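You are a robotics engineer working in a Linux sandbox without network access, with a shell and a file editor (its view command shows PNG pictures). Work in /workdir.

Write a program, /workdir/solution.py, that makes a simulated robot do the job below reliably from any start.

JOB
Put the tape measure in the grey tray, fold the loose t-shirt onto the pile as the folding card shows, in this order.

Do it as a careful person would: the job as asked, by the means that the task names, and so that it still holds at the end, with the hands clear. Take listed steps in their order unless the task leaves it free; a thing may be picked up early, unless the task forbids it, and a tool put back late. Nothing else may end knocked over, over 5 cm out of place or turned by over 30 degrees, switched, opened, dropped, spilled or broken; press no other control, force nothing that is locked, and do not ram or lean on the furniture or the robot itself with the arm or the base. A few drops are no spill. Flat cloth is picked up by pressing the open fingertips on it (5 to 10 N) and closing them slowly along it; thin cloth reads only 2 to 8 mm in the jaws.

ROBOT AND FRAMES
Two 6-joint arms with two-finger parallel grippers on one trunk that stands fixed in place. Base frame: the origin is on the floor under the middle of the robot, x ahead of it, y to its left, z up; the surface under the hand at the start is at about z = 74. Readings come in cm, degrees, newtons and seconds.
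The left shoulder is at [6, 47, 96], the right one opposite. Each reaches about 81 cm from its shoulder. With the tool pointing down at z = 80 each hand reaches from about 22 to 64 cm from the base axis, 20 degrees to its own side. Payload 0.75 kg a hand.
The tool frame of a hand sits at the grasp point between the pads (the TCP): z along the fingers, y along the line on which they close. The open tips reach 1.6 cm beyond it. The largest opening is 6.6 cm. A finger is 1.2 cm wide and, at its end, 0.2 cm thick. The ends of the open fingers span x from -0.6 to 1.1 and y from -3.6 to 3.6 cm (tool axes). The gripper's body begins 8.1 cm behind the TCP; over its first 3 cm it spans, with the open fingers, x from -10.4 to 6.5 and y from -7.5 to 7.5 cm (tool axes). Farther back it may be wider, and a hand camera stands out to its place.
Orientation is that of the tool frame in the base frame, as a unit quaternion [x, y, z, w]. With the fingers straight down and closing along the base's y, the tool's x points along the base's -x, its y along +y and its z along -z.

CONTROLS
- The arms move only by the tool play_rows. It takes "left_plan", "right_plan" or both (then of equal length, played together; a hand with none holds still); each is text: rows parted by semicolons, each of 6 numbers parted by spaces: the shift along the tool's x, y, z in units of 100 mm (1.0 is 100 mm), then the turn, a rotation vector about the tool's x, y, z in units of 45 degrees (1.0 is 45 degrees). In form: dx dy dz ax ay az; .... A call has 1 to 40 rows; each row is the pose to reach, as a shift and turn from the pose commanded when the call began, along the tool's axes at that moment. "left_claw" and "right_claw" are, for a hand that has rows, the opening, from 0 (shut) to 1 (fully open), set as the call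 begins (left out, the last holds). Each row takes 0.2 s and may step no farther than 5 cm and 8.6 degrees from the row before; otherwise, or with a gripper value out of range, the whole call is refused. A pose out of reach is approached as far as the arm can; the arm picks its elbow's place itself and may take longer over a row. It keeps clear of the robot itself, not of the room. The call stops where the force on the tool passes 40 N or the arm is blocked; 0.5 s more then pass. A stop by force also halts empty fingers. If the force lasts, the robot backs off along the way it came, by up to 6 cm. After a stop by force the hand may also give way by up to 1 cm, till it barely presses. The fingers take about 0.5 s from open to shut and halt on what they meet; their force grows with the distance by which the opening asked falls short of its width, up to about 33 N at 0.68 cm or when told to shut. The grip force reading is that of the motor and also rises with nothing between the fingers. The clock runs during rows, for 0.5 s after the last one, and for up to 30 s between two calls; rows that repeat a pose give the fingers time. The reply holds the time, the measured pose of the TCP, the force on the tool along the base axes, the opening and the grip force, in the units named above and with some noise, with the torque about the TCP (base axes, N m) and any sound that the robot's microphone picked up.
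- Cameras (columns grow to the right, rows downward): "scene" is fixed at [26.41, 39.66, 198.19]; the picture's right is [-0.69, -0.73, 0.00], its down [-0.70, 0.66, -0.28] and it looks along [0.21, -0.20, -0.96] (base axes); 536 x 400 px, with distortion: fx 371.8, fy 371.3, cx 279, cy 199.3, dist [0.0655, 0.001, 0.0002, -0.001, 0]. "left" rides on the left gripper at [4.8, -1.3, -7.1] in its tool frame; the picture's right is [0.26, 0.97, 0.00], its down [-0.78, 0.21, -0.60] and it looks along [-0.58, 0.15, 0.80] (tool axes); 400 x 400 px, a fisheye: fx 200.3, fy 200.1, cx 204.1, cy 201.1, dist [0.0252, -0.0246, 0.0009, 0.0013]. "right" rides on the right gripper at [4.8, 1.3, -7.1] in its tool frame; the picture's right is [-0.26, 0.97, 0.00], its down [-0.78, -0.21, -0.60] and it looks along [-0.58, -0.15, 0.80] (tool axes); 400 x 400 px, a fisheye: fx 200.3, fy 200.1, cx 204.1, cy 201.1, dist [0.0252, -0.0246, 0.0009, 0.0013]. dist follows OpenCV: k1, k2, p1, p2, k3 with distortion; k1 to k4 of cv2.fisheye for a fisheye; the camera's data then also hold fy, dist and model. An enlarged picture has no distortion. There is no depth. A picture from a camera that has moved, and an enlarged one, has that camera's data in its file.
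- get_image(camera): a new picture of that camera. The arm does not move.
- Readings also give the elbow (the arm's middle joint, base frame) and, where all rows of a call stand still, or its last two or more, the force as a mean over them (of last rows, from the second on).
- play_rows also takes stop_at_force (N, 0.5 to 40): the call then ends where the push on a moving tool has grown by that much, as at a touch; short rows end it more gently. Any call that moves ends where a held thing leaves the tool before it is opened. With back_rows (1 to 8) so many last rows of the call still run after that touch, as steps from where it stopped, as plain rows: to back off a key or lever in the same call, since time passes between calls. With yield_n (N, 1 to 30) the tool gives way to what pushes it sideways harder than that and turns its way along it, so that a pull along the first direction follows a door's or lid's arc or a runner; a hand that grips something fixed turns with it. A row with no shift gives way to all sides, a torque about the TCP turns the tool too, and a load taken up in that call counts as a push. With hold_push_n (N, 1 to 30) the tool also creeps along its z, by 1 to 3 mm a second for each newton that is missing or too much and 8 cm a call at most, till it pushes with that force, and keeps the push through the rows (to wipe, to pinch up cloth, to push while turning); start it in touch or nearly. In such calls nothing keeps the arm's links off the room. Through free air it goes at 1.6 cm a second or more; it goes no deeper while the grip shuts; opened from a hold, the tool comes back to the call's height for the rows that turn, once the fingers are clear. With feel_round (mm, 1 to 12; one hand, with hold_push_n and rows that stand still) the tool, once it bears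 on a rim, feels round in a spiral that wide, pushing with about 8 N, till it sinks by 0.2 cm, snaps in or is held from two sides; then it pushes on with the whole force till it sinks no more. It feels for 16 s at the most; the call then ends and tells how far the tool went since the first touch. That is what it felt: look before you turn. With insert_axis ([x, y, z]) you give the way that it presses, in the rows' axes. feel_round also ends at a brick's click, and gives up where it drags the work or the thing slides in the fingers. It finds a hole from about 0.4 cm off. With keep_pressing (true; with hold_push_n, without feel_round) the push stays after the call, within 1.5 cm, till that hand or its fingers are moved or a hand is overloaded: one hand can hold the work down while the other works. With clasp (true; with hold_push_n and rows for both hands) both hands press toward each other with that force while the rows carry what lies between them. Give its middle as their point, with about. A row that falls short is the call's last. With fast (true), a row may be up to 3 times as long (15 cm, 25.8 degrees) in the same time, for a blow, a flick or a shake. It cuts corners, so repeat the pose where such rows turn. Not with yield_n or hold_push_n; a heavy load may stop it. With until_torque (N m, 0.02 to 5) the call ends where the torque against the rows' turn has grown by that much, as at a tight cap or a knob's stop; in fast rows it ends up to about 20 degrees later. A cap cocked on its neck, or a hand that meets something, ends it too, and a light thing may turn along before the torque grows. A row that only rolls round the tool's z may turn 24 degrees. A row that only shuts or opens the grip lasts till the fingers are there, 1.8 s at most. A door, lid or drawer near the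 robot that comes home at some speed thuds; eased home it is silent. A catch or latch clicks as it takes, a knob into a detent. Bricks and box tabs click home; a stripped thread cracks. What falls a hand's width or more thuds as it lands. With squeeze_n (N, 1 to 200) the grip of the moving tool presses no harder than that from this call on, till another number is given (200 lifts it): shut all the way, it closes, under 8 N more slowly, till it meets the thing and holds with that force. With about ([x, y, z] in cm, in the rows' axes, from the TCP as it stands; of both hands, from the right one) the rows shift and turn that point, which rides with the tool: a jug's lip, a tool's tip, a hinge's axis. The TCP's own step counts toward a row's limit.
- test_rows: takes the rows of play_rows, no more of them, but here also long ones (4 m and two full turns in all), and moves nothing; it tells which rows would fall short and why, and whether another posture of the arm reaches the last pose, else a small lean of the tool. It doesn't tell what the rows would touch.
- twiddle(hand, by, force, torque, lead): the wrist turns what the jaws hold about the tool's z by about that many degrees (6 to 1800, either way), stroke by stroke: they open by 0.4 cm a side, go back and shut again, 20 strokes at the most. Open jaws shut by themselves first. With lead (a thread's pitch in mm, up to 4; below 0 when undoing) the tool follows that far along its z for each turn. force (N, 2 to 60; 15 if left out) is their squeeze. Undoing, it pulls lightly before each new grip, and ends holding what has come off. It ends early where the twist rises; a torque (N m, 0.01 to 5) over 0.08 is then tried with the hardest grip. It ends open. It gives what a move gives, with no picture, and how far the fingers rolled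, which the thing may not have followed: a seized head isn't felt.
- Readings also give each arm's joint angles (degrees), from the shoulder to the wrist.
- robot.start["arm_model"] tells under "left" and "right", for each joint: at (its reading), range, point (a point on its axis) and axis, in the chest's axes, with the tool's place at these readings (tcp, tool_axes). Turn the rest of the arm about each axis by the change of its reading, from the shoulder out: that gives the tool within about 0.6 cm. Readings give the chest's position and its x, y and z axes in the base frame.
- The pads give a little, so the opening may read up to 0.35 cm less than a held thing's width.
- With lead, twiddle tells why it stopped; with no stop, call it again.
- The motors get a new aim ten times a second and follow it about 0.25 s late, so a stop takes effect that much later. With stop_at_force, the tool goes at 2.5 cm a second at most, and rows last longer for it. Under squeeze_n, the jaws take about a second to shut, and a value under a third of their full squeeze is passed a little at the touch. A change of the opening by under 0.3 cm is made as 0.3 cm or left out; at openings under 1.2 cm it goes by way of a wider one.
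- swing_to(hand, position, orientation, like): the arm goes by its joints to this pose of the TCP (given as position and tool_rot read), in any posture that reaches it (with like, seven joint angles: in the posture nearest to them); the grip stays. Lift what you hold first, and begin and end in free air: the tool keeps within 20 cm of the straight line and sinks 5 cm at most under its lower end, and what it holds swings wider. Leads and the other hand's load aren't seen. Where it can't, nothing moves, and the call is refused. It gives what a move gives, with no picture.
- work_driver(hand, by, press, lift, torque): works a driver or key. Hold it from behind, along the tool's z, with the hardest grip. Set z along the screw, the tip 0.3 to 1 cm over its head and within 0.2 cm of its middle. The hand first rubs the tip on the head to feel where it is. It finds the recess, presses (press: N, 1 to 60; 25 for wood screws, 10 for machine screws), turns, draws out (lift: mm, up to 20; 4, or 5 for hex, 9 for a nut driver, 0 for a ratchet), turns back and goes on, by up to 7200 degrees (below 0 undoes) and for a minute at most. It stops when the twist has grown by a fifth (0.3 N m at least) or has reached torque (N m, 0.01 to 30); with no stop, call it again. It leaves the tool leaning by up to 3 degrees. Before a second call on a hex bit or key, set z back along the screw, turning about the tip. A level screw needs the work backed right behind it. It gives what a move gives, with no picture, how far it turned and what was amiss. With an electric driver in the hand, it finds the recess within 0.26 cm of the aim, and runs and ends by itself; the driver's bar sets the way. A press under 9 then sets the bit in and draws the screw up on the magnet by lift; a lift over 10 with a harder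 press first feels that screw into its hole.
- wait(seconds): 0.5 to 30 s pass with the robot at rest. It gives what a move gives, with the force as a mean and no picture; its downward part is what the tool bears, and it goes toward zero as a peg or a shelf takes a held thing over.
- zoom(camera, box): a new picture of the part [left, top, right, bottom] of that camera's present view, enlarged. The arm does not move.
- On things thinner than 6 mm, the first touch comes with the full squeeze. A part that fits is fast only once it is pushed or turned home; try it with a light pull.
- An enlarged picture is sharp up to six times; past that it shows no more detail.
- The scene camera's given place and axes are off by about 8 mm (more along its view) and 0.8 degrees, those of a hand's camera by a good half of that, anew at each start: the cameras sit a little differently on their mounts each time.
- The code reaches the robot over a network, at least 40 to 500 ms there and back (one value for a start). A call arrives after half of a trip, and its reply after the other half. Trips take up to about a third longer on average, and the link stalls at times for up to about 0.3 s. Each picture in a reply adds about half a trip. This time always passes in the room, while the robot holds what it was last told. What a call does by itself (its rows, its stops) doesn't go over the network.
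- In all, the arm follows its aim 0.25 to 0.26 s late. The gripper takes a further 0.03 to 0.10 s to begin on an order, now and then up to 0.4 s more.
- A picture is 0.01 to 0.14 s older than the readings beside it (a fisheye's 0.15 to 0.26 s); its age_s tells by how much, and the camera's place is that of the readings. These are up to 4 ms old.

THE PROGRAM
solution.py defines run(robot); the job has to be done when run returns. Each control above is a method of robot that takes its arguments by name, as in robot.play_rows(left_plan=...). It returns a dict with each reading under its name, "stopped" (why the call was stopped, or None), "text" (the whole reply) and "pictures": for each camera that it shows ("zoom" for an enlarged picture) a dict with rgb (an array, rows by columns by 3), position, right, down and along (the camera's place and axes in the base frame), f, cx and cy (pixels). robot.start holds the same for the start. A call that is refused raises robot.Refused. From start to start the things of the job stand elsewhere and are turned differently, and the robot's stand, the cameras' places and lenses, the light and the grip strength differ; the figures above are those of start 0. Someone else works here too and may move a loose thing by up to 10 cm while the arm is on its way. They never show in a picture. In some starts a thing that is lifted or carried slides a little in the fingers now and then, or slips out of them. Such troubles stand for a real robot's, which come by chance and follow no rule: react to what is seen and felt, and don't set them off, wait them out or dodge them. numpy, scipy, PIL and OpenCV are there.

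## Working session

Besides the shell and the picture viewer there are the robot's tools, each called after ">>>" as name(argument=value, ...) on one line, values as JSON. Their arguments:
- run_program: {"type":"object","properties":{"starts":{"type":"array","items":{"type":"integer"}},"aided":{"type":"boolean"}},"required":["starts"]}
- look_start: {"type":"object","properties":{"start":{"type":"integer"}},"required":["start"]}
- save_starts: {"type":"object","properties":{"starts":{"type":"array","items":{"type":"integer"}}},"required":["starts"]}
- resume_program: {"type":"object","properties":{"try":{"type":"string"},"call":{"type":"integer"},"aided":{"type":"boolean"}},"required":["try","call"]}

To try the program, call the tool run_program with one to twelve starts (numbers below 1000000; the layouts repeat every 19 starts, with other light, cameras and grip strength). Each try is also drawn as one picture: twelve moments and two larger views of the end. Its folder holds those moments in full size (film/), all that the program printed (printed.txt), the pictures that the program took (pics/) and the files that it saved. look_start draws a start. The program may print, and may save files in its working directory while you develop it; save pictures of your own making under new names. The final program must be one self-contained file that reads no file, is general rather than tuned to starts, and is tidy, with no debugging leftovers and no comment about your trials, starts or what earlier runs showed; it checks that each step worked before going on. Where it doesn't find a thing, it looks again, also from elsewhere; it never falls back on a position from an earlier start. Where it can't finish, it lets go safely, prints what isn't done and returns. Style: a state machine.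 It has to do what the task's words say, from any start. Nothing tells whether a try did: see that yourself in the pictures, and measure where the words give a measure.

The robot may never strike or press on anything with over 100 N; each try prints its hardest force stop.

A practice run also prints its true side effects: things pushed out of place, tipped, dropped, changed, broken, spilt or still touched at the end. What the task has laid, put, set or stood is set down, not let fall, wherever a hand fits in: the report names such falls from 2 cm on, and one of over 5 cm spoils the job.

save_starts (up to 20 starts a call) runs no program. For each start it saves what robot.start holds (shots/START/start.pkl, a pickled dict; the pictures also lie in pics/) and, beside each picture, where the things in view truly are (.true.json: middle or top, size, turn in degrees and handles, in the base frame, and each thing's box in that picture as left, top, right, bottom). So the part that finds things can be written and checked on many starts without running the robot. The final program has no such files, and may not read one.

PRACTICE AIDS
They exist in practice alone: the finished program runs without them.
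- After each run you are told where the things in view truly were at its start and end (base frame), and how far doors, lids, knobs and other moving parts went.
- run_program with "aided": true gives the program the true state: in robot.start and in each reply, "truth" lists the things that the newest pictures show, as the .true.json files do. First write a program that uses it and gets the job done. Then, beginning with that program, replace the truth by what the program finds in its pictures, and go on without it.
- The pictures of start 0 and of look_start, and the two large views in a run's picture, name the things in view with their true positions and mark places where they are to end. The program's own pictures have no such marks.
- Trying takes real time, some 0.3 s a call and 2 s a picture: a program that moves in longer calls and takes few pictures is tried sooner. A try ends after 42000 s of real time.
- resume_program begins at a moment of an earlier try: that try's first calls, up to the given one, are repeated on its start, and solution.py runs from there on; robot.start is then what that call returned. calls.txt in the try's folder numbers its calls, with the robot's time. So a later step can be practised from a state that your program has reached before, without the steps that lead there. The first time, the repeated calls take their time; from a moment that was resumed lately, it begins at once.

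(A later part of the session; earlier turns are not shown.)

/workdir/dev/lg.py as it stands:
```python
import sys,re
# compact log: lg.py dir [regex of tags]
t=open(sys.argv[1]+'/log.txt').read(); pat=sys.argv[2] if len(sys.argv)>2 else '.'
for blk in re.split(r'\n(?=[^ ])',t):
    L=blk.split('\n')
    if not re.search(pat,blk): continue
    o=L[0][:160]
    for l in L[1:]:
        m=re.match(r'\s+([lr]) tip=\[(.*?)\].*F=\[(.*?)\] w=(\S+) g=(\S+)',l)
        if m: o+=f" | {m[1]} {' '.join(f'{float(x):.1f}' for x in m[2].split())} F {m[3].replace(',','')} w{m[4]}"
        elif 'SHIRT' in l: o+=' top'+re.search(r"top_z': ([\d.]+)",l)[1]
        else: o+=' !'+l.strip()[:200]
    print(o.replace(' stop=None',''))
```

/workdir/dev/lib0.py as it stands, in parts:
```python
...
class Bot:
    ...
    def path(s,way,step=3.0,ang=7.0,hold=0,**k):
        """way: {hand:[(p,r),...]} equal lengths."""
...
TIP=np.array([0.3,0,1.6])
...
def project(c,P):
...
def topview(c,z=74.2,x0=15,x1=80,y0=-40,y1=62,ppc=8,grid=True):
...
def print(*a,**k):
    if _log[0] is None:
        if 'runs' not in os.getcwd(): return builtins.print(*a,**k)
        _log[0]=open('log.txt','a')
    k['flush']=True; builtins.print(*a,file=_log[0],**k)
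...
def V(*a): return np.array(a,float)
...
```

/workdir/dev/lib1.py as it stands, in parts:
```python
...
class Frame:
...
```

View /workdir/start0/pics/000_scene.png

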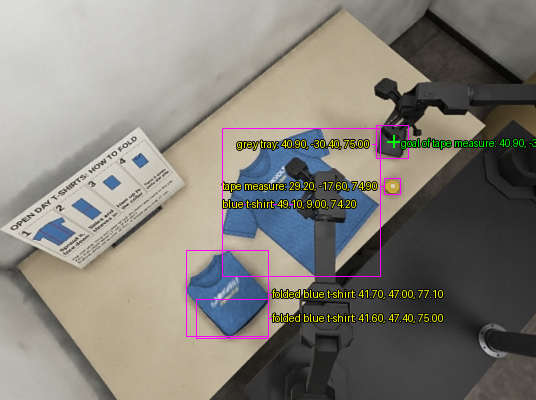

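View /tmp/m.png

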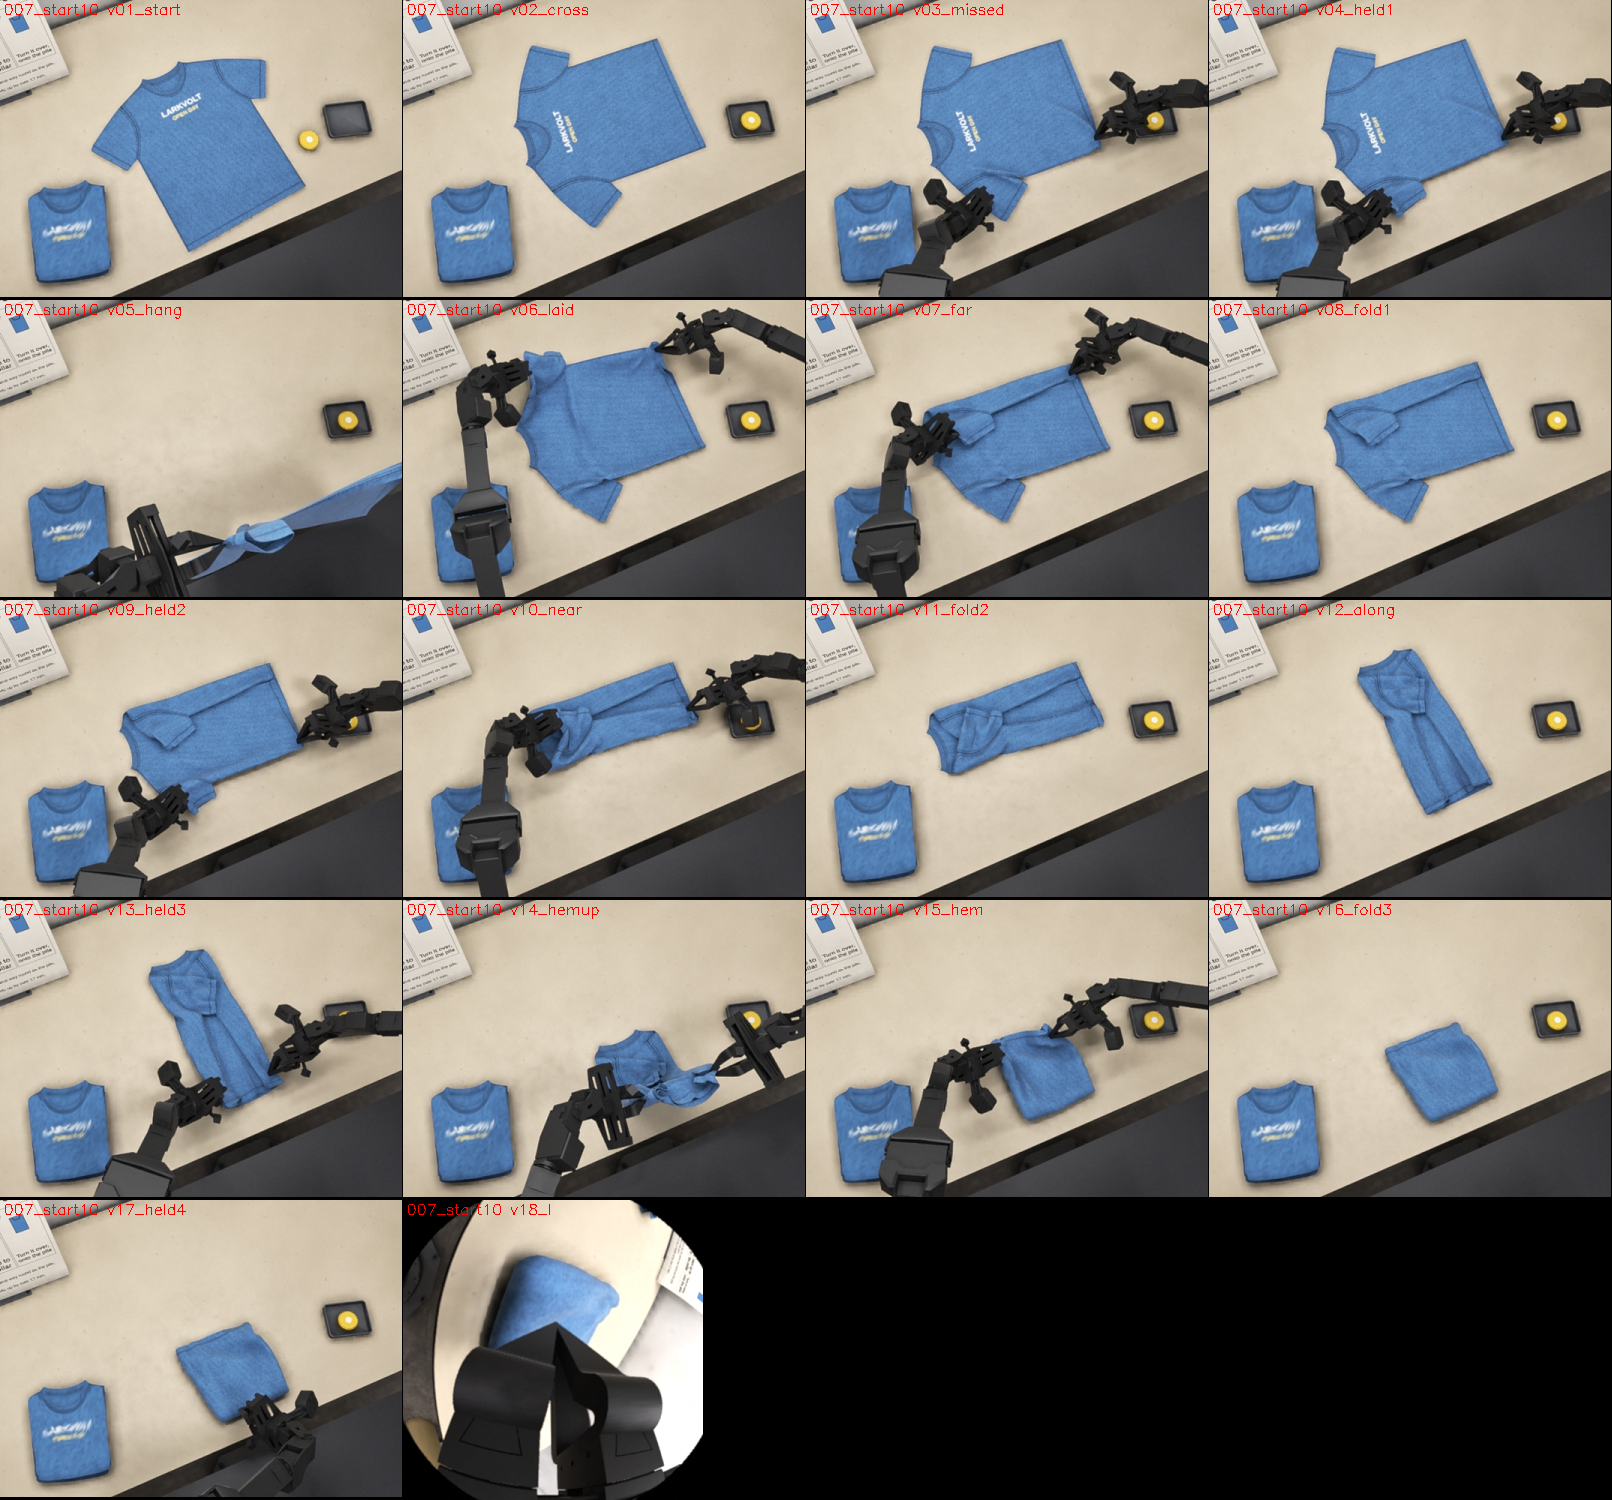

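```bash
cd /workdir; cat runs/006_start0/solution.py; python3 - <<'E'
import pickle
d=pickle.load(open('runs/006_start0/data.pkl','rb'))
print(type(d),len(d))
for x in d: 
    print({k:(v if k not in('pic','truth','last') else type(v)) for k,v in x.items()} if isinstance(x,dict) else [type(y) for y in x])
E
cat start0/pics/000_scene.json; python3 -c "
import pickle
s=pickle.load(open('shots/0/start.pkl','rb'))
print(s.keys()); print(s['arm_model']); print({k:v for k,v in s['pictures']['left'].items() if k!='rgb'})"
```

```text
import sys; sys.path.insert(0,'/workdir/dev')
from lib0 import *
B=['left','right']
def run(robot):
    b=Bot(robot); data=[]
    def both(way,**k):
        return b.tips({h:[(p,fit(h,p,r)) for p,r in way[h]] for h in way},step=12,ang=20,fast=True,**k)
    def rec(kind,h,p):
        data.append(dict(kind=kind,hand=h,pic=p,pos=b.pos(h),rot=b.rot(h).as_quat(),truth=b.truth,q=b.last[h+'_joint angles']))
    b.away()
    rec('all','left',b.zoomat((46,10,74),42))
    for h in B: rec('open',h,b.pic(h))
    poses=[((32,22,78),(-75,50,0),(32,-12,79),(75,50,0)),
           ((55,20,78),(-55,50,0),(55,-12,79),(55,50,0)),
           ((35,20,78),(90,0,-45),(35,-10,79),(-90,0,45)),
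           ((52,20,78),(90,0,-45),(52,-10,79),(-90,0,45)),
           ((32,20,78),(0,0,0),(32,-10,79),(0,0,0)),
           ((52,25,78),(0,0,0),(52,-12,79),(0,0,0))]
    for pl,ol,pr,orr in poses:
        both({'left':[(V(*pl)+[0,0,6],ori(*ol))],'right':[(V(*pr)+[0,0,6],ori(*orr))]},left_claw=0,right_claw=0)
        b.tips({'left':[(V(*pl),b.rot('left'))],'right':[(V(*pr),b.rot('right'))]},step=3,hold=2); b.show('at')
        for h in B:
            rec('tip',h,b.zoomat(b.tip(h),10)); rec('hand',h,b.pic(h))
    pickle.dump(data,open('data.pkl','wb'))
<class 'list'> 27
{'kind': 'all', 'hand': 'left', 'pic': <class 'dict'>, 'pos': array([ 33.34,  44.89, 101.4 ]), 'rot': array([ 0.25591633,  0.96668395, -0.00499837,  0.00199935]), 'truth': <class 'list'>, 'q': [3.9, -15.3, 0.0, 115.2, 0.6, 80.0, -26.0]}
{'kind': 'open', 'hand': 'left', 'pic': <class 'dict'>, 'pos': array([ 33.34,  44.89, 101.4 ]), 'rot': array([ 0.25591633,  0.96668395, -0.00499837,  0.00199935]), 'truth': <class 'list'>, 'q': [3.9, -15.3, 0.0, 115.2, 0.6, 80.0, -26.0]}
{'kind': 'open', 'hand': 'right', 'pic': <class 'dict'>, 'pos': array([ 33.21, -44.8 , 101.68]), 'rot': array([-0.25591774,  0.96668926,  0.00299904,  0.00299904]), 'truth': <class 'list'>, 'q': [4.3, -15.7, 0.0, 115.0, 0.4, 80.6, -25.6]}
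{'kind': 'tip', 'hand': 'left', 'pic': <class 'dict'>, 'pos': array([31.37, 23.05, 79.03]), 'rot': array([ 0.55317954,  0.71923343, -0.25508279,  0.33410844]), 'truth': <class 'list'>, 'q': [23.3, 22.9, 0.0, 145.3, 118.9, 43.1, -166.6]}
{'kind': 'hand', 'hand': 'left', 'pic': <class 'dict'>, 'pos': array([31.37, 23.05, 79.03]), 'rot': array([ 0.55317954,  0.71923343, -0.25508279,  0.33410844]), 'truth': <class 'list'>, 'q': [23.3, 22.9, 0.0, 145.3, 118.9, 43.1, -166.6]}
{'kind': 'tip', 'hand': 'right', 'pic': <class 'dict'>, 'pos': array([ 31.92, -12.75,  80.44]), 'rot': array([-0.5548175 ,  0.71976324,  0.2529168 ,  0.33189083]), 'truth': <class 'list'>, 'q': [41.8, 23.9, 0.0, 132.8, 128.0, 31.7, -156.1]}
{'kind': 'hand', 'hand': 'right', 'pic': <class 'dict'>, 'pos': array([ 31.92, -12.75,  80.44]), 'rot': array([-0.5548175 ,  0.71976324,  0.2529168 ,  0.33189083]), 'truth': <class 'list'>, 'q': [41.8, 23.9, 0.0, 132.8, 128.0, 31.7, -156.1]}
{'kind': 'tip', 'hand': 'left', 'pic': <class 'dict'>, 'pos': array([54.39, 20.73, 79.36]), 'rot': array([ 0.41984951,  0.80371192, -0.19493013,  0.37386599]), 'truth': <class 'list'>, 'q': [19.0, 38.6, 0.0, 103.0, 100.5, 27.4, -127.0]}
{'kind': 'hand', 'hand': 'left', 'pic': <class 'dict'>, 'pos': array([54.39, 20.73, 79.36]), 'rot': array([ 0.41984951,  0.80371192, -0.19493013,  0.37386599]), 'truth': <class 'list'>, 'q': [19.0, 38.6, 0.0, 103.0, 100.5, 27.4, -127.0]}
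{'kind': 'tip', 'hand': 'right', 'pic': <class 'dict'>, 'pos': array([ 54.54, -12.45,  80.25]), 'rot': array([-0.41809952,  0.80419142,  0.20004762,  0.37208857]), 'truth': <class 'list'>, 'q': [28.8, 41.7, 0.0, 93.6, 95.5, 20.3, -113.2]}
{'kind': 'hand', 'hand': 'right', 'pic': <class 'dict'>, 'pos': array([ 54.54, -12.45,  80.25]), 'rot': array([-0.41809952,  0.80419142,  0.20004762,  0.37208857]), 'truth': <class 'list'>, 'q': [28.8, 41.7, 0.0, 93.6, 95.5, 20.3, -113.2]}
{'kind': 'tip', 'hand': 'left', 'pic': <class 'dict'>, 'pos': array([45.25, 20.81, 80.57]), 'rot': array([ 0.01600552,  0.88330479, -0.27109354,  0.38213186]), 'truth': <class 'list'>, 'q': [32.3, 28.3, 0.0, 129.8, 173.9, 34.0, -142.9]}
{'kind': 'hand', 'hand': 'left', 'pic': <class 'dict'>, 'pos': array([45.25, 20.81, 80.57]), 'rot': array([ 0.01600552,  0.88330479, -0.27109354,  0.38213186]), 'truth': <class 'list'>, 'q': [32.3, 28.3, 0.0, 129.8, 173.9, 34.0, -142.9]}
{'kind': 'tip', 'hand': 'right', 'pic': <class 'dict'>, 'pos': array([ 47.9 , -12.13,  80.71]), 'rot': array([-0.11000077,  0.88100617,  0.25800181,  0.38100267]), 'truth': <class 'list'>, 'q': [39.2, 34.4, 0.0, 112.6, 175.4, 21.8, -149.9]}
{'kind': 'hand', 'hand': 'right', 'pic': <class 'dict'>, 'pos': array([ 47.9 , -12.13,  80.71]), 'rot': array([-0.11000077,  0.88100617,  0.25800181,  0.38100267]), 'truth': <class 'list'>, 'q': [39.2, 34.4, 0.0, 112.6, 175.4, 21.8, -149.9]}
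{'kind': 'tip', 'hand': 'left', 'pic': <class 'dict'>, 'pos': array([51.59, 21.04, 80.08]), 'rot': array([-0.02000181,  0.87907956, -0.28302561,  0.38303467]), 'truth': <class 'list'>, 'q': [27.1, 34.1, 0.0, 117.9, 166.1, 29.3, -134.5]}
{'kind': 'hand', 'hand': 'left', 'pic': <class 'dict'>, 'pos': array([51.59, 21.04, 80.08]), 'rot': array([-0.02000181,  0.87907956, -0.28302561,  0.38303467]), 'truth': <class 'list'>, 'q': [27.1, 34.1, 0.0, 117.9, 166.1, 29.3, -134.5]}
{'kind': 'tip', 'hand': 'right', 'pic': <class 'dict'>, 'pos': array([ 50.99, -10.4 ,  81.15]), 'rot': array([-0.09598344,  0.87584893,  0.27195309,  0.38693326]), 'truth': <class 'list'>, 'q': [38.2, 37.9, 0.0, 104.7, 171.9, 19.1, -145.3]}
{'kind': 'hand', 'hand': 'right', 'pic': <class 'dict'>, 'pos': array([ 50.99, -10.4 ,  81.15]), 'rot': array([-0.09598344,  0.87584893,  0.27195309,  0.38693326]), 'truth': <class 'list'>, 'q': [38.2, 37.9, 0.0, 104.7, 171.9, 19.1, -145.3]}
{'kind': 'tip', 'hand': 'left', 'pic': <class 'dict'>, 'pos': array([42.92, 20.87, 80.82]), 'rot': array([ 0.01200439,  0.94834716, -0.18406738,  0.25809448]), 'truth': <class 'list'>, 'q': [35.0, 21.6, 0.0, 124.6, 166.2, 3.2, -132.5]}
{'kind': 'hand', 'hand': 'left', 'pic': <class 'dict'>, 'pos': array([42.92, 20.87, 80.82]), 'rot': array([ 0.01200439,  0.94834716, -0.18406738,  0.25809448]), 'truth': <class 'list'>, 'q': [35.0, 21.6, 0.0, 124.6, 166.2, 3.2, -132.5]}
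{'kind': 'tip', 'hand': 'right', 'pic': <class 'dict'>, 'pos': array([ 46.43, -10.9 ,  80.87]), 'rot': array([-0.08803619,  0.91737712,  0.23209541,  0.3111279 ]), 'truth': <class 'list'>, 'q': [41.6, 32.3, 0.0, 108.8, 176.3, 6.7, -145.7]}
{'kind': 'hand', 'hand': 'right', 'pic': <class 'dict'>, 'pos': array([ 46.43, -10.9 ,  80.87]), 'rot': array([-0.08803619,  0.91737712,  0.23209541,  0.3111279 ]), 'truth': <class 'list'>, 'q': [41.6, 32.3, 0.0, 108.8, 176.3, 6.7, -145.7]}
{'kind': 'tip', 'hand': 'left', 'pic': <class 'dict'>, 'pos': array([44.21, 21.57, 81.3 ]), 'rot': array([-0.00300058,  0.95518532, -0.16303163,  0.24704793]), 'truth': <class 'list'>, 'q': [33.8, 21.5, 0.0, 121.5, 174.2, -2.6, -140.2]}
{'kind': 'hand', 'hand': 'left', 'pic': <class 'dict'>, 'pos': array([44.21, 21.57, 81.3 ]), 'rot': array([-0.00300058,  0.95518532, -0.16303163,  0.24704793]), 'truth': <class 'list'>, 'q': [33.8, 21.5, 0.0, 121.5, 174.2, -2.6, -140.2]}
{'kind': 'tip', 'hand': 'right', 'pic': <class 'dict'>, 'pos': array([ 47.87, -11.  ,  82.96]), 'rot': array([-0.05600221,  0.962038  ,  0.15000593,  0.22100873]), 'truth': <class 'list'>, 'q': [41.4, 32.2, 0.0, 95.0, 174.7, -21.9, -141.1]}
{'kind': 'hand', 'hand': 'right', 'pic': <class 'dict'>, 'pos': array([ 47.87, -11.  ,  82.96]), 'rot': array([-0.05600221,  0.962038  ,  0.15000593,  0.22100873]), 'truth': <class 'list'>, 'q': [41.4, 32.2, 0.0, 95.0, 174.7, -21.9, -141.1]}
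{"position": [26.41, 39.66, 198.19], "right": [-0.685, -0.7286, 0.0], "down": [-0.6984, 0.6566, -0.2849], "along": [0.2076, -0.1952, -0.9585], "f": 371.8, "cx": 279.0, "cy": 199.3, "fy": 371.3, "dist": [0.0655, 0.001, 0.0002, -0.001, 0], "model": "radial", "age_s": 0.139}dict_keys(['stopped', 'text', 'clock', 'left_position', 'left_tool_rot', 'left_contact_force', 'left_wrist_torque', 'left_gripper_width', 'left_finger_force', 'left_joint angles', 'left_elbow', 'right_position', 'right_tool_rot', 'right_contact_force', 'right_wrist_torque', 'right_gripper_width', 'right_finger_force', 'right_joint angles', 'right_elbow', 'chest position', 'chest axes', 'pictures', 'arm_model'])
{'left': {'at': [46.16, 28.52, 0.0, 67.02, 0.25, 85.38, 45.75], 'range': [[-175.0, 175.0], [-104.0, 70.0], [0.0, 0.0], [2.0, 178.0], [-175.0, 175.0], [-105.0, 126.0], [-175.0, 175.0]], 'point': [[6.0, 47.0, -4.8], [6.0, 47.0, 0.0], [6.0, 47.0, 0.0], [19.55, 32.89, 23.52], [33.33, 18.53, 21.58], [40.23, 11.36, 20.62], [40.08, 11.45, 10.14]], 'axis': [[0.0, 0.0, -1.0], [0.7213, 0.6926, 0.0], [0.0, 0.0, 0.0], [0.7213, 0.6926, 0.0], [-0.6894, 0.7179, 0.0966], [0.721, 0.6929, -0.0043], [0.0144, -0.0087, 0.9999]], 'slides': [False, False, False, False, False, False, False], 'tcp': [39.95, 11.53, 0.64], 'tool_axes': [[-0.9999, 0.006, 0.0136], [0.0061, 0.9999, 0.0086], [-0.0136, 0.0087, -0.9999]]}, 'right': {'at': [37.61, 14.1, 0.0, 85.76, 0.2, 80.97, 37.35], 'range': [[-175.0, 175.0], [-104.0, 70.0], [0.0, 0.0], [2.0, 178.0], [-175.0, 175.0], [-105.0, 126.0], [-175.0, 175.0]], 'point': [[6.0, -47.0, -4.8], [6.0, -47.0, 0.0], [6.0, -47.0, 0.0], [16.37, -39.01, 27.64], [31.97, -26.99, 24.22], [39.78, -20.97, 22.51], [39.64, -21.04, 12.04]], 'axis': [[0.0, 0.0, 1.0], [-0.6103, 0.7922, 0.0], [0.0, 0.0, 0.0],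 [-0.6103, 0.7922, 0.0], [0.7805, 0.6013, -0.1712], [-0.6098, 0.7925, 0.0034], [-0.0135, -0.0061, -0.9999]], 'slides': [False, False, False, False, False, False, False], 'tcp': [39.52, -21.1, 2.54], 'tool_axes': [[-0.9999, -0.0032, 0.0128], [-0.0033, 1.0, -0.0061], [-0.0127, -0.0061, -0.9999]]}}
{'position': array([ 35.28,  10.23, 103.77]), 'right': array([-0.249 ,  0.9685,  0.0114]), 'down': array([0.7849, 0.1949, 0.5883]), 'along': array([ 0.5675,  0.1554, -0.8086]), 'f': 200.3, 'cx': 204.1, 'cy': 201.1, 'fy': 200.1, 'dist': array([ 0.0252, -0.0246,  0.0009,  0.0013]), 'model': 'fisheye', 'age_s': 0.212}
```

```bash
cd /workdir; python3 dev/lg.py runs/007_start10 | cut -c1-230 | head -90
```

```text
Wed Dec 30 14:46:56 2026 ('scoop', 'pinch', 'scoop', 'T1') top74.8
#6 tape t=9.1 real=5 | l 13.2 72.9 97.4 F 0.8 3.6 0.1 w6.59 | r 38.2 -15.7 74.7 F -0.8 -1.8 5.4 w4.85
#9 put t=13.0 real=2 | l 13.2 72.9 97.4 F 0.4 3.0 -0.6 w6.59 | r 39.3 -27.0 76.1 F 1.3 1.4 2.8 w5.95
Frame([26.04  6.65],6.0)
#13 press t=19.6 real=44 | l 56.0 22.2 74.2 F -5.5 1.8 6.7 w5.0 | r 36.2 3.4 74.2 F -2.4 -3.7 2.3 w5.04
#14 slid t=24.3 real=213 | l 42.5 16.4 74.1 F -4.5 4.6 6.1 w5.0 | r 58.1 -5.4 74.4 F -10.6 -7.6 6.4 w5.04 top74.8
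Frame([ 53.34 -15.17],86.9)
{'left': (array([32.55, 22.35, 74.2 ]), np.float64(-73.13544633465794), np.float64(-90.0)), 'right': (array([ 39.2 , -14.12,  74.2 ]), np.float64(86.86455366534
#20 push t=33.7 real=4 | l 32.0 23.1 75.0 F -3.1 1.2 4.0 w3.0 | r 39.5 -14.5 75.2 F -4.7 -2.4 4.2 w3.04
#21 slide t=35.5 real=48 | l 33.6 17.8 74.7 F -2.6 2.9 3.4 w2.98 | r 39.6 -9.8 75.1 F -4.0 -2.3 3.1 w3.04
#22 close t=36.4 real=39 | l 33.5 17.8 74.6 F -3.8 3.5 3.8 w0.0 | r 39.7 -9.8 75.1 F -4.5 -2.7 3.6 w0.21
#23 raised t=37.4 real=45 | l 33.4 18.6 76.3 F 3.2 -2.7 -7.2 w0.0 | r 39.7 -10.8 76.0 F 5.5 3.6 -5.6 w0.21
MISSED top77.3
#26 off t=40.1 real=28 | l 31.5 24.1 85.2 F 0.7 -0.8 -3.1 w3.0 | r 39.3 -16.4 85.0 F 5.8 2.4 -3.7 w3.0
#29 push t=44.4 real=23 | l 33.7 20.1 74.0 F -0.1 -0.8 5.5 w3.99 | r 39.7 -11.9 74.1 F -1.5 -2.8 7.9 w4.01
#30 close t=45.4 real=26 | l 33.7 20.0 74.0 F -1.9 2.0 8.0 w0.25 | r 39.8 -11.7 74.1 F -3.3 -3.1 8.2 w0.3
#31 raised t=47.0 real=81 | l 33.4 19.9 76.3 F 3.2 -3.0 -1.0 w0.21 | r 39.4 -12.1 75.5 F 4.7 3.9 -5.1 w0.3 top77.9
mat {'left': (np.float64(33.96416957289464), np.float64(21.80614071016948)), 'right': (np.float64(2.3035158146592494), np.float64(14.119652396304039))}
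#33 up t=50.9 real=98 | l 21.0 20.9 124.2 F 0.4 -1.9 -4.4 w0.23 | r 20.9 -12.0 117.1 F 0.6 2.1 -2.7 w0.3 top128.6
#35 laid t=55.8 real=100 | l 70.3 19.5 83.7 F -14.5 2.7 1.6 w0.23 | r 64.3 -11.7 79.5 F -9.4 -4.6 3.1 w0.3 top86.1
Frame([ 53.36 -14.89],88.2)
cur {'left': (np.float64(34.88062747040316), np.float64(-15.876058189466594)), 'right': (np.float64(3.572387854160484), np.float64(-10.825527307163773))}
#37 arc t=58.9 real=76 | l 52.8 19.6 76.2 F 1.4 -1.4 0.1 w0.21 | r 58.7 -13.1 74.8 F -4.1 -0.1 -0.9 w0.29 top77.9
#40 off t=61.5 real=26 | l 51.5 24.9 83.9 F 5.4 -1.5 -3.8 w1.81 | r 58.4 -18.5 83.6 F 11.2 3.4 -5.2 w1.79 top77.1
Frame([ 52.29 -15.32],86.5)
#45 push t=70.2 real=43 | l 34.0 18.5 74.0 F -0.1 0.8 6.6 w4.01 | r 38.4 -12.5 74.1 F -3.4 -4.6 9.3 w3.97
#46 close t=75.8 real=203 | l 34.2 18.3 74.0 F -2.2 0.9 9.8 w0.36 | r 38.5 -12.3 74.1 F -4.8 -3.1 9.6 w0.4
#47 raised t=77.4 real=44 | l 33.7 18.4 76.1 F 2.9 -3.3 -3.2 w0.34 | r 38.1 -12.5 75.6 F 4.7 3.8 -4.1 w0.38 top78.2
mat {'left': (np.float64(32.57549945481584), np.float64(20.563092563666334)), 'right': (np.float64(1.9079742682495333), np.float64(14.277882372224946))}
#49 arc t=81.2 real=80 | l 54.8 17.2 76.4 F -9.3 1.7 2.5 w0.34 | r 46.9 -12.9 77.1 F -5.4 -2.0 1.8 w0.36 top78.8
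#52 off t=84.3 real=27 | l 54.5 23.1 83.9 F 3.7 -0.3 -5.3 w1.84 | r 46.8 -18.5 85.1 F 3.4 2.0 -4.3 w1.77 top77.5
Frame([ 52.79 -15.72],89.6)
#57 press t=92.3 real=26 | l 49.2 13.9 74.6 F -2.2 1.7 3.0 w5.04 | r 58.7 -6.0 74.6 F -12.1 -9.2 3.7 w4.96
#58 slid t=96.7 real=125 | l 59.5 9.0 74.7 F 10.0 -6.0 6.5 w5.04 | r 40.8 -0.7 74.3 F -6.5 -11.2 7.0 w4.98 top77.5
Frame([30.18  3.58],6.3)
#64 push t=106.2 real=4 | l 31.3 14.2 74.6 F -3.4 2.6 4.0 w3.04 | r 34.0 -5.9 75.0 F -3.0 -4.2 4.0 w2.96
#65 slide t=108.0 real=50 | l 31.6 9.6 74.8 F -3.2 4.0 1.8 w3.04 | r 33.6 -1.6 75.1 F -3.4 -4.5 3.7 w2.96
#66 close t=109.0 real=31 | l 31.7 9.5 74.8 F -2.4 2.9 4.3 w0.49 | r 33.6 -1.6 75.1 F -2.7 -3.7 1.9 w0.34
#67 raised t=110.0 real=33 | l 31.6 10.3 76.5 F 4.1 -4.1 -6.0 w0.49 | r 33.6 -2.4 75.8 F 4.9 5.8 -6.1 w0.34 top78.9
mat {'left': (np.float64(2.197018258180674), np.float64(6.496976818302571)), 'right': (np.float64(2.723189605735317), np.float64(-6.3544640381182615))}
#69 up t=112.4 real=63 | l 27.6 10.9 98.6 F -0.6 -0.5 -3.9 w0.47 | r 27.7 -2.9 98.7 F 0.2 0.1 -3.9 w0.32 top103.1
Frame([3.53 1.58],5.8)
#71 hem t=115.6 real=122 | l 43.4 11.9 77.7 F -4.5 3.9 2.6 w0.46 | r 44.1 -0.2 78.0 F -6.7 -5.7 3.1 w0.32 top80.6
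#74 off t=118.3 real=40 | l 43.0 17.3 85.8 F 4.6 -2.0 -3.7 w1.77 | r 44.9 -5.6 85.7 F 4.7 2.5 -4.2 w1.82 top79.1
{'name': 'blue t-shirt', 'centre': [36.9, 5.0, 75.4], 'corners': [[28.2, -4.9, 76.7], [48.2, -3.7, 75.3], [48.6, 16.1, 75.0], [27.4, 12.7, 75.9]], 'top_z': 79.1
pile [40.1 47.  77.1] -14.0 78.2 Frame([24.71  3.76],5.8)
#79 push t=126.7 real=2 | l 26.9 6.8 82.0 F -1.8 7.0 4.1 w3.95 | r 30.2 -58.1 98.1 F 4.0 -2.6 0.1 w1.82 !left hand out of reach, approached as far as the arm can: row 1 (row 1: the arm would meet the robot's body; short by 0.0 cm 
#80 slide t=127.6 real=2 | l 27.8 6.8 81.9 F -1.7 5.6 2.7 w3.95 | r 30.2 -58.1 98.1 F 3.8 -1.7 -0.9 w1.82 !left hand out of reach, approached as far as the arm can: row 2 (row 2: the arm would meet the robot's body; short by 0.6 c
#81 close t=128.6 real=2 | l 27.9 6.9 81.8 F -1.1 7.0 2.5 w0.0 | r 30.2 -58.1 98.1 F 3.6 -1.5 -1.0 w1.82
#82 raised t=129.4 real=2 | l 27.9 6.9 81.8 F -0.9 5.9 1.6 w0.0 | r 30.2 -58.1 98.1 F 3.7 -2.5 0.8 w1.82 !left hand out of reach, approached as far as the arm can: row 1 (row 1: the arm would meet the robot's body; short by 1.6 cm
```

```bash
cd /workdir; cat > dev/cal1.py <<'E'
import sys; sys.path.insert(0,'/workdir/dev')
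from lib0 import *
rows=[]
for n in (0,2,5,6,7,11,15,16):
    d=pickle.load(open(f'runs/006_start{n}/data.pkl','rb'))
    ims=[]
    for x in [x for x in d if x['kind']=='tip'][:8]:
        r=Rot.from_quat(x['rot']); tip=x['pos']+r.apply(TIP); c=x['pic']
        u,v=project(c,tip); im=c['rgb'][:,:,::-1].copy()
        u2,v2=project(c,tip-r.apply([0,0,3]))
        cv2.circle(im,(int(u),int(v)),3,(0,0,255),-1); cv2.line(im,(int(u),int(v)),(int(u2),int(v2)),(0,255,0),1)
        M=np.float32([[1,0,100-u],[0,1,100-v]]); im=cv2.warpAffine(im,M,(200,200)); cv2.putText(im,f"{n}{x['hand'][0]}",(2,12),0,.4,(0,0,255)); ims.append(im)
    rows.append(np.hstack(ims))
    print(n,c['position'],c['rgb'].shape,c['f'])
cv2.imwrite('/tmp/m.png',np.vstack(rows))
E
python3 dev/cal1.py
```

```text
0 [ 26.41  39.66 198.19] (396, 536, 3) 2539.1
2 [ -39.88 -102.02  197.81] (396, 536, 3) 3410.5
5 [ 17.76  18.41 193.65] (396, 536, 3) 2351.0
6 [-14.06   1.81 147.77] (396, 536, 3) 1747.7
7 [ 20.46 -14.05 191.25] (396, 536, 3) 2245.5
11 [  0.12  66.75 178.28] (396, 536, 3) 2643.2
15 [ -3.56 -35.21 177.51] (396, 536, 3) 2252.8
16 [-12.02   1.54 150.08] (396, 536, 3) 1814.3
```

View /tmp/m.png

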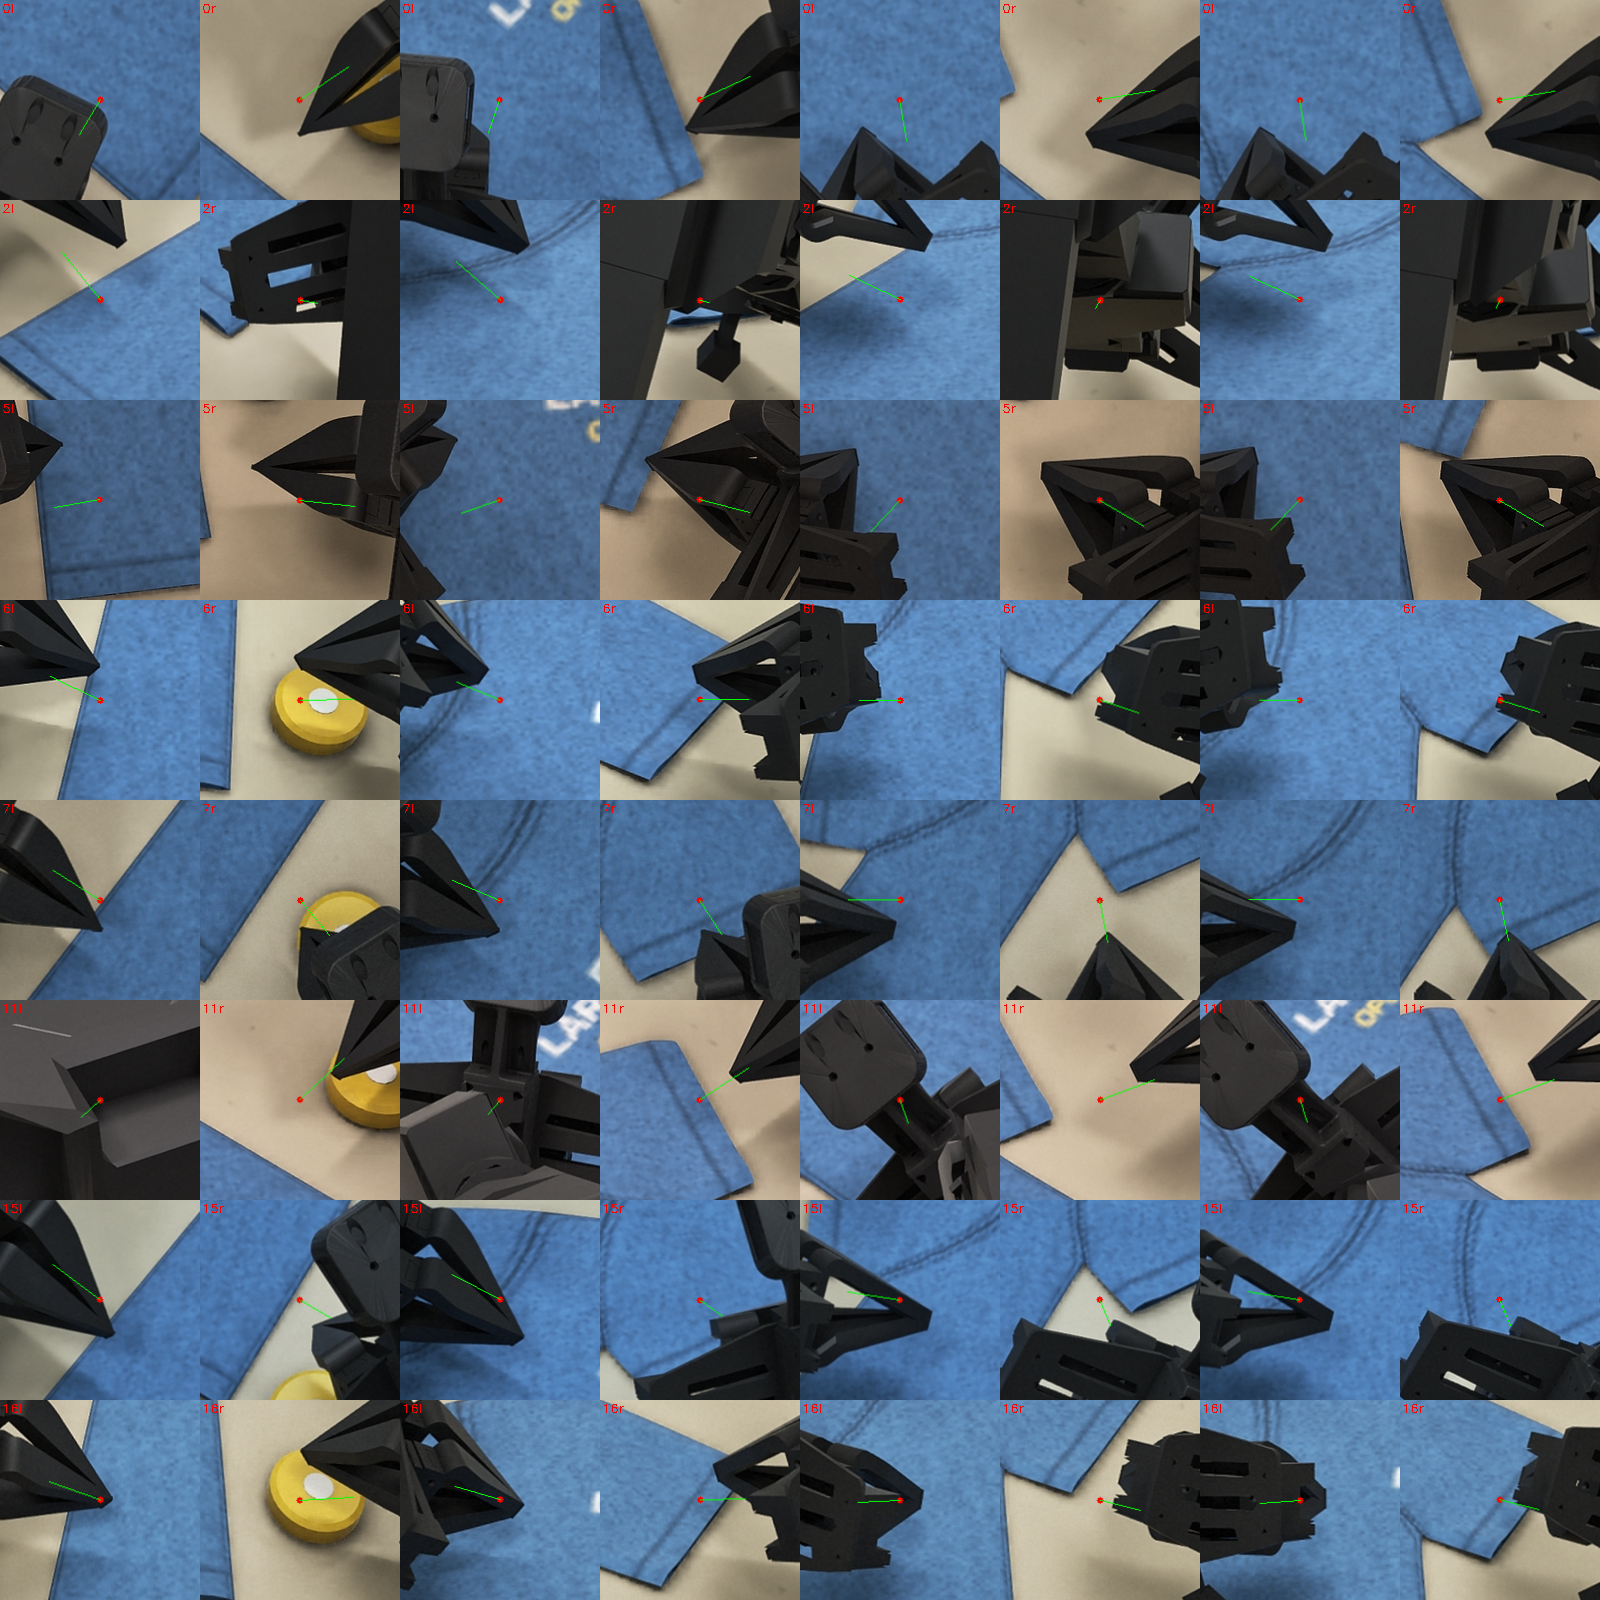

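```bash
cd /workdir; cat > dev/cal2.py <<'E'
import sys; sys.path.insert(0,'/workdir/dev')
from lib1 import *
from scipy.optimize import least_squares
from scipy import ndimage as ndi
HALF=[(0,16.65),(26.4,16.6),(24.9,20.3),(34.2,25.5),(41.2,14.4),(44.0,6.6),(45.3,5.4),(43.5,0)]
POLY=np.array(HALF+[(s,-t) for s,t in HALF[-2::-1]])
def dense(P,step=0.5):
    o=[]
    for a,b in zip(P,np.roll(P,-1,0)):
        n=max(1,int(np.linalg.norm(b-a)/step)); o+= [a+(b-a)*(i+.5)/n for i in range(n)]
    return np.array(o)
def adj(c,x):
    c=dict(c); R=Rot.from_rotvec(x[3:],degrees=True); c['position']=np.array(c['position'])+x[:3]
    for k in('right','down','along'): c[k]=R.apply(c[k])
    return c
def blue(c):
    f=cv2.GaussianBlur(c['rgb'],(0,0),0.7).astype(float); return (f[...,2]-f[...,0])/(f.sum(2)+30)
def truecam(c):
    m=(blue(c)>0.09)&(c['rgb'].max(2)>60); m=ndi.binary_fill_holes(m)
    sd=ndi.distance_transform_edt(~m)-ndi.distance_transform_edt(m); sd-=0.5*np.sign(sd)
    f=Frame(V(26.04,6.65,0),6); P=np.array([f(s,t,0.3) for s,t in dense(POLY)])
    def res(x):
        uv=project(adj(c,x),P); return np.r_[ndi.map_coordinates(sd,uv[:,::-1].T,order=1,mode='nearest'),x/0.8*3]
    x=least_squares(res,np.zeros(6),loss='soft_l1',diff_step=None,x_scale=1).x
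    x=least_squares(res,x,loss='cauchy').x
    return x,np.median(abs(res(x)))
def findtip(c,u0,d):
    g=c['rgb'].astype(float); dark=(g.max(2)<70)&(blue(c)<0.1); dark=ndi.binary_opening(dark,iterations=1)
    v,u=np.nonzero(dark); q=np.stack([u,v],1)-u0; k=np.linalg.norm(q,axis=1)<60
    if not k.any(): return None
    q=q[k]; a=q@d; t=q[a>a.max()-2].mean(0)
    near=q[np.linalg.norm(q-t,axis=1)<25]
    return t+u0,len(near)/(np.pi*625)
if __name__=='__main__':
  for n in (0,2,5,6,7,11,15,16):
    d=pickle.load(open(f'runs/006_start{n}/data.pkl','rb'))
    x,e=truecam(d[0]['pic']); print(n,x,e)
    for h in B:
      for i,y in enumerate([y for y in d if y['kind']=='tip' and y['hand']==h]):
        r=Rot.from_quat(y['rot']); tip=y['pos']+r.apply(TIP); c=adj(y['pic'],x)
        u=project(c,tip); dd=u-project(c,tip-r.apply([0,0,3])); 
        if np.linalg.norm(dd)<30: continue
        dd/=np.linalg.norm(dd); t=findtip(c,u,dd)
        if t is None or t[1]>0.22: continue
        ray=c['along']+np.array(c['right'])*(t[0][0]-c['cx'])/c['f']+np.array(c['down'])*(t[0][1]-c['cy'])/c['f']
        p=c['position']+ray*(tip[2]-c['position'][2])/ray[2]
        print('   ',h[0],i,tip,'err at same z',(p-tip)[:2],round(t[1],2))
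E
python3 dev/cal2.py
```

```text
0 [-0.01 -2.57  1.31  1.    0.22  0.07] 0.372437789789922
    r 0 [ 32.19 -11.77  79.17] err at same z [-1.57  0.66] 0.19
    r 3 [51.79 -9.51 80.05] err at same z [0.04 1.72] 0.02
2 [ 25.61 -47.61 -11.06  11.11   7.05   7.31] 1.9615580909747696
    l 1 [55.4  20.27 77.98] err at same z [ 1.94 -2.52] 0.13
    l 5 [46.14 21.71 80.23] err at same z [ 1.44 -4.06] 0.06
5 [-2.95 -1.52  0.92 -0.03  0.18 -0.13] 0.4671927097777395
    r 0 [ 32.26 -11.78  79.2 ] err at same z [2.15 0.42] 0.09
    r 3 [51.88 -9.93 80.04] err at same z [-0.59  1.23] 0.15
6 [-2.1  -0.47  0.33  0.32 -0.5  -0.13] 0.4362286316281917
    l 0 [31.7  21.93 77.96] err at same z [1.22 0.95] 0.18
    l 1 [55.13 19.98 78.07] err at same z [0.92 2.44] 0.11
    l 4 [41.95 20.22 79.31] err at same z [ 3.33 -0.19] 0.2
    r 2 [ 48.71 -11.25  79.74] err at same z [-0.43  2.93] 0.04
    r 5 [ 44.82 -11.05  83.15] err at same z [0.01 2.64] 0.07
7 [-0.03  0.48  1.49  0.05 -0.73  0.02] 0.35332173639073244
    l 0 [31.78 22.07 77.84] err at same z [0.47 0.17] 0.21
    l 1 [55.19 19.73 78.04] err at same z [0.65 0.29] 0.19
    r 4 [ 47.28 -10.34  79.73] err at same z [-1.81  1.33] 0.13
11 [  9.6   34.59 -12.35 -14.05   4.63  -1.56] 1.9547970006749464
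    r 0 [ 32.05 -11.98  79.1 ] err at same z [-0.16  0.9 ] 0.03
    r 1 [ 55.13 -11.86  79.16] err at same z [3.33 0.14] 0.21
    r 5 [ 44.12 -11.08  83.81] err at same z [2.77 1.19] 0.15
15 [-0.1   1.61 -0.43 -0.11 -0.59 -0.48] 0.3356658325515971
    l 0 [31.88 22.17 78.14] err at same z [ 0.29 -0.66] 0.19
    l 1 [55.64 20.17 77.7 ] err at same z [ 0.31 -1.13] 0.15
    l 4 [32.64 19.23 79.21] err at same z [ 2.   -2.16] 0.13
    l 5 [46.22 23.31 79.61] err at same z [ 1.84 -0.4 ] 0.09
    r 0 [ 32.01 -11.95  79.27] err at same z [2.97 1.02] 0.11
16 [-2.32 -0.68 -0.13 -0.04 -0.93  0.22] 0.3957067742038658
    l 0 [31.52 21.86 77.98] err at same z [-0.69 -0.8 ] 0.21
    l 1 [55.02 20.05 78.03] err at same z [-0.13 -1.1 ] 0.06
    l 5 [46.33 21.6  80.36] err at same z [ 2.37 -2.21] 0.16
    r 0 [ 31.99 -11.79  79.  ] err at same z [-3.04 -0.69] 0.01
    r 2 [ 48.44 -11.13  79.58] err at same z [0.2  2.64] 0.04
    r 4 [ 47.25 -10.31  79.73] err at same z [1.44 2.45] 0.02
    r 5 [ 48.75 -11.33  81.44] err at same z [-1.93  2.74] 0.05
```

```bash
cd /workdir; cat > dev/tv.py <<'E'
import sys,glob; sys.path.insert(0,'/workdir/dev')
from cal2 import *
rows=[]
for tag,z in (('fold1',74.6),('fold2',75),('along',75),('fold3',76)):
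    ims=[]
    for n in (0,5,6,8,10,12):
        s=pickle.load(open(f'runs/007_start{n}/v01_start.pkl','rb')); x,e=truecam(s['pic'])
        d=pickle.load(open(glob.glob(f'runs/007_start{n}/v*_{tag}.pkl')[0],'rb'))
        im=topview(adj(d['pic'],x),z,20,76,-20,36,5); t=[t for t in d['truth'] if t['name']=='blue t-shirt'][0]
        for p in t['corners']: cv2.circle(im,(int((36-p[1])*5),int((76-p[0])*5)),2,(0,255,0),-1)
        cv2.putText(im,f"{n} {tag} {t['top_z']}",(20,12),0,.45,(0,0,0)); ims.append(im)
    rows.append(np.hstack(ims))
cv2.imwrite('/tmp/m.png',np.vstack(rows))
E
python3 dev/tv.py; for n in 0 5 6 8 10 12; do python3 dev/lg.py runs/007_start$n | grep -A1 -E '^#[0-9]+ up' | tail -2 | cut -c1-170; done
```

```text
#33 up t=63.9 real=142 | l 21.4 17.9 124.5 F 0.5 0.2 -4.2 w0.44 | r 21.1 -8.4 118.1 F 0.4 0.7 -4.3 w0.33 top128.7
#35 laid t=69.4 real=177 | l 70.9 16.5 83.6 F -12.6 3.3 2.0 w0.44 | r 65.2 -6.7 79.9 F 1.0 0.5 1.5 w0.33 top86.1
#24 up t=51.4 real=112 | l 20.9 18.3 124.3 F -1.0 -1.7 -3.5 w0.39 | r 20.7 -11.1 115.0 F 1.4 1.4 -3.5 w0.36 top128.0
#26 laid t=56.6 real=123 | l 70.9 17.3 83.7 F -15.8 2.5 0.9 w0.39 | r 63.0 -10.1 78.4 F -11.6 -4.2 2.1 w0.33 top86.4
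#69 up t=127.2 real=24 | l 27.7 11.0 98.8 F -0.5 -1.3 -4.5 w0.24 | r 27.8 -2.2 98.6 F -0.8 1.2 -5.2 w0.47 !head pan, tilt: [15.2, 62.3] top102.4
Frame([5.15 8.95],-11.3)
#69 up t=137.1 real=69 | l 27.7 12.0 98.6 F 0.7 -0.4 -5.3 w0.24 | r 27.8 -3.9 98.6 F 0.9 2.0 -5.1 w0.21 top101.5
Frame([3.92 3.4 ],1.6)
#69 up t=112.4 real=63 | l 27.6 10.9 98.6 F -0.6 -0.5 -3.9 w0.47 | r 27.7 -2.9 98.7 F 0.2 0.1 -3.9 w0.32 top103.1
Frame([3.53 1.58],5.8)
#60 up t=103.5 real=78 | l 27.9 11.1 98.6 F 0.8 -0.7 -4.8 w0.35 | r 27.8 -2.6 98.6 F 0.0 0.2 -5.4 w0.42 top102.6
Frame([7.74 8.52],-12.0)Traceback (most recent call last):
  File "/workdir/dev/tv.py", line 8, in <module>
    d=pickle.load(open(glob.glob(f'runs/007_start{n}/v*_{tag}.pkl')[0],'rb'))
                       ~~~~~~~~~~~~~~~~~~~~~~~~~~~~~~~~~~~~~~~~~~~~^^^
IndexError: list index out of range
```

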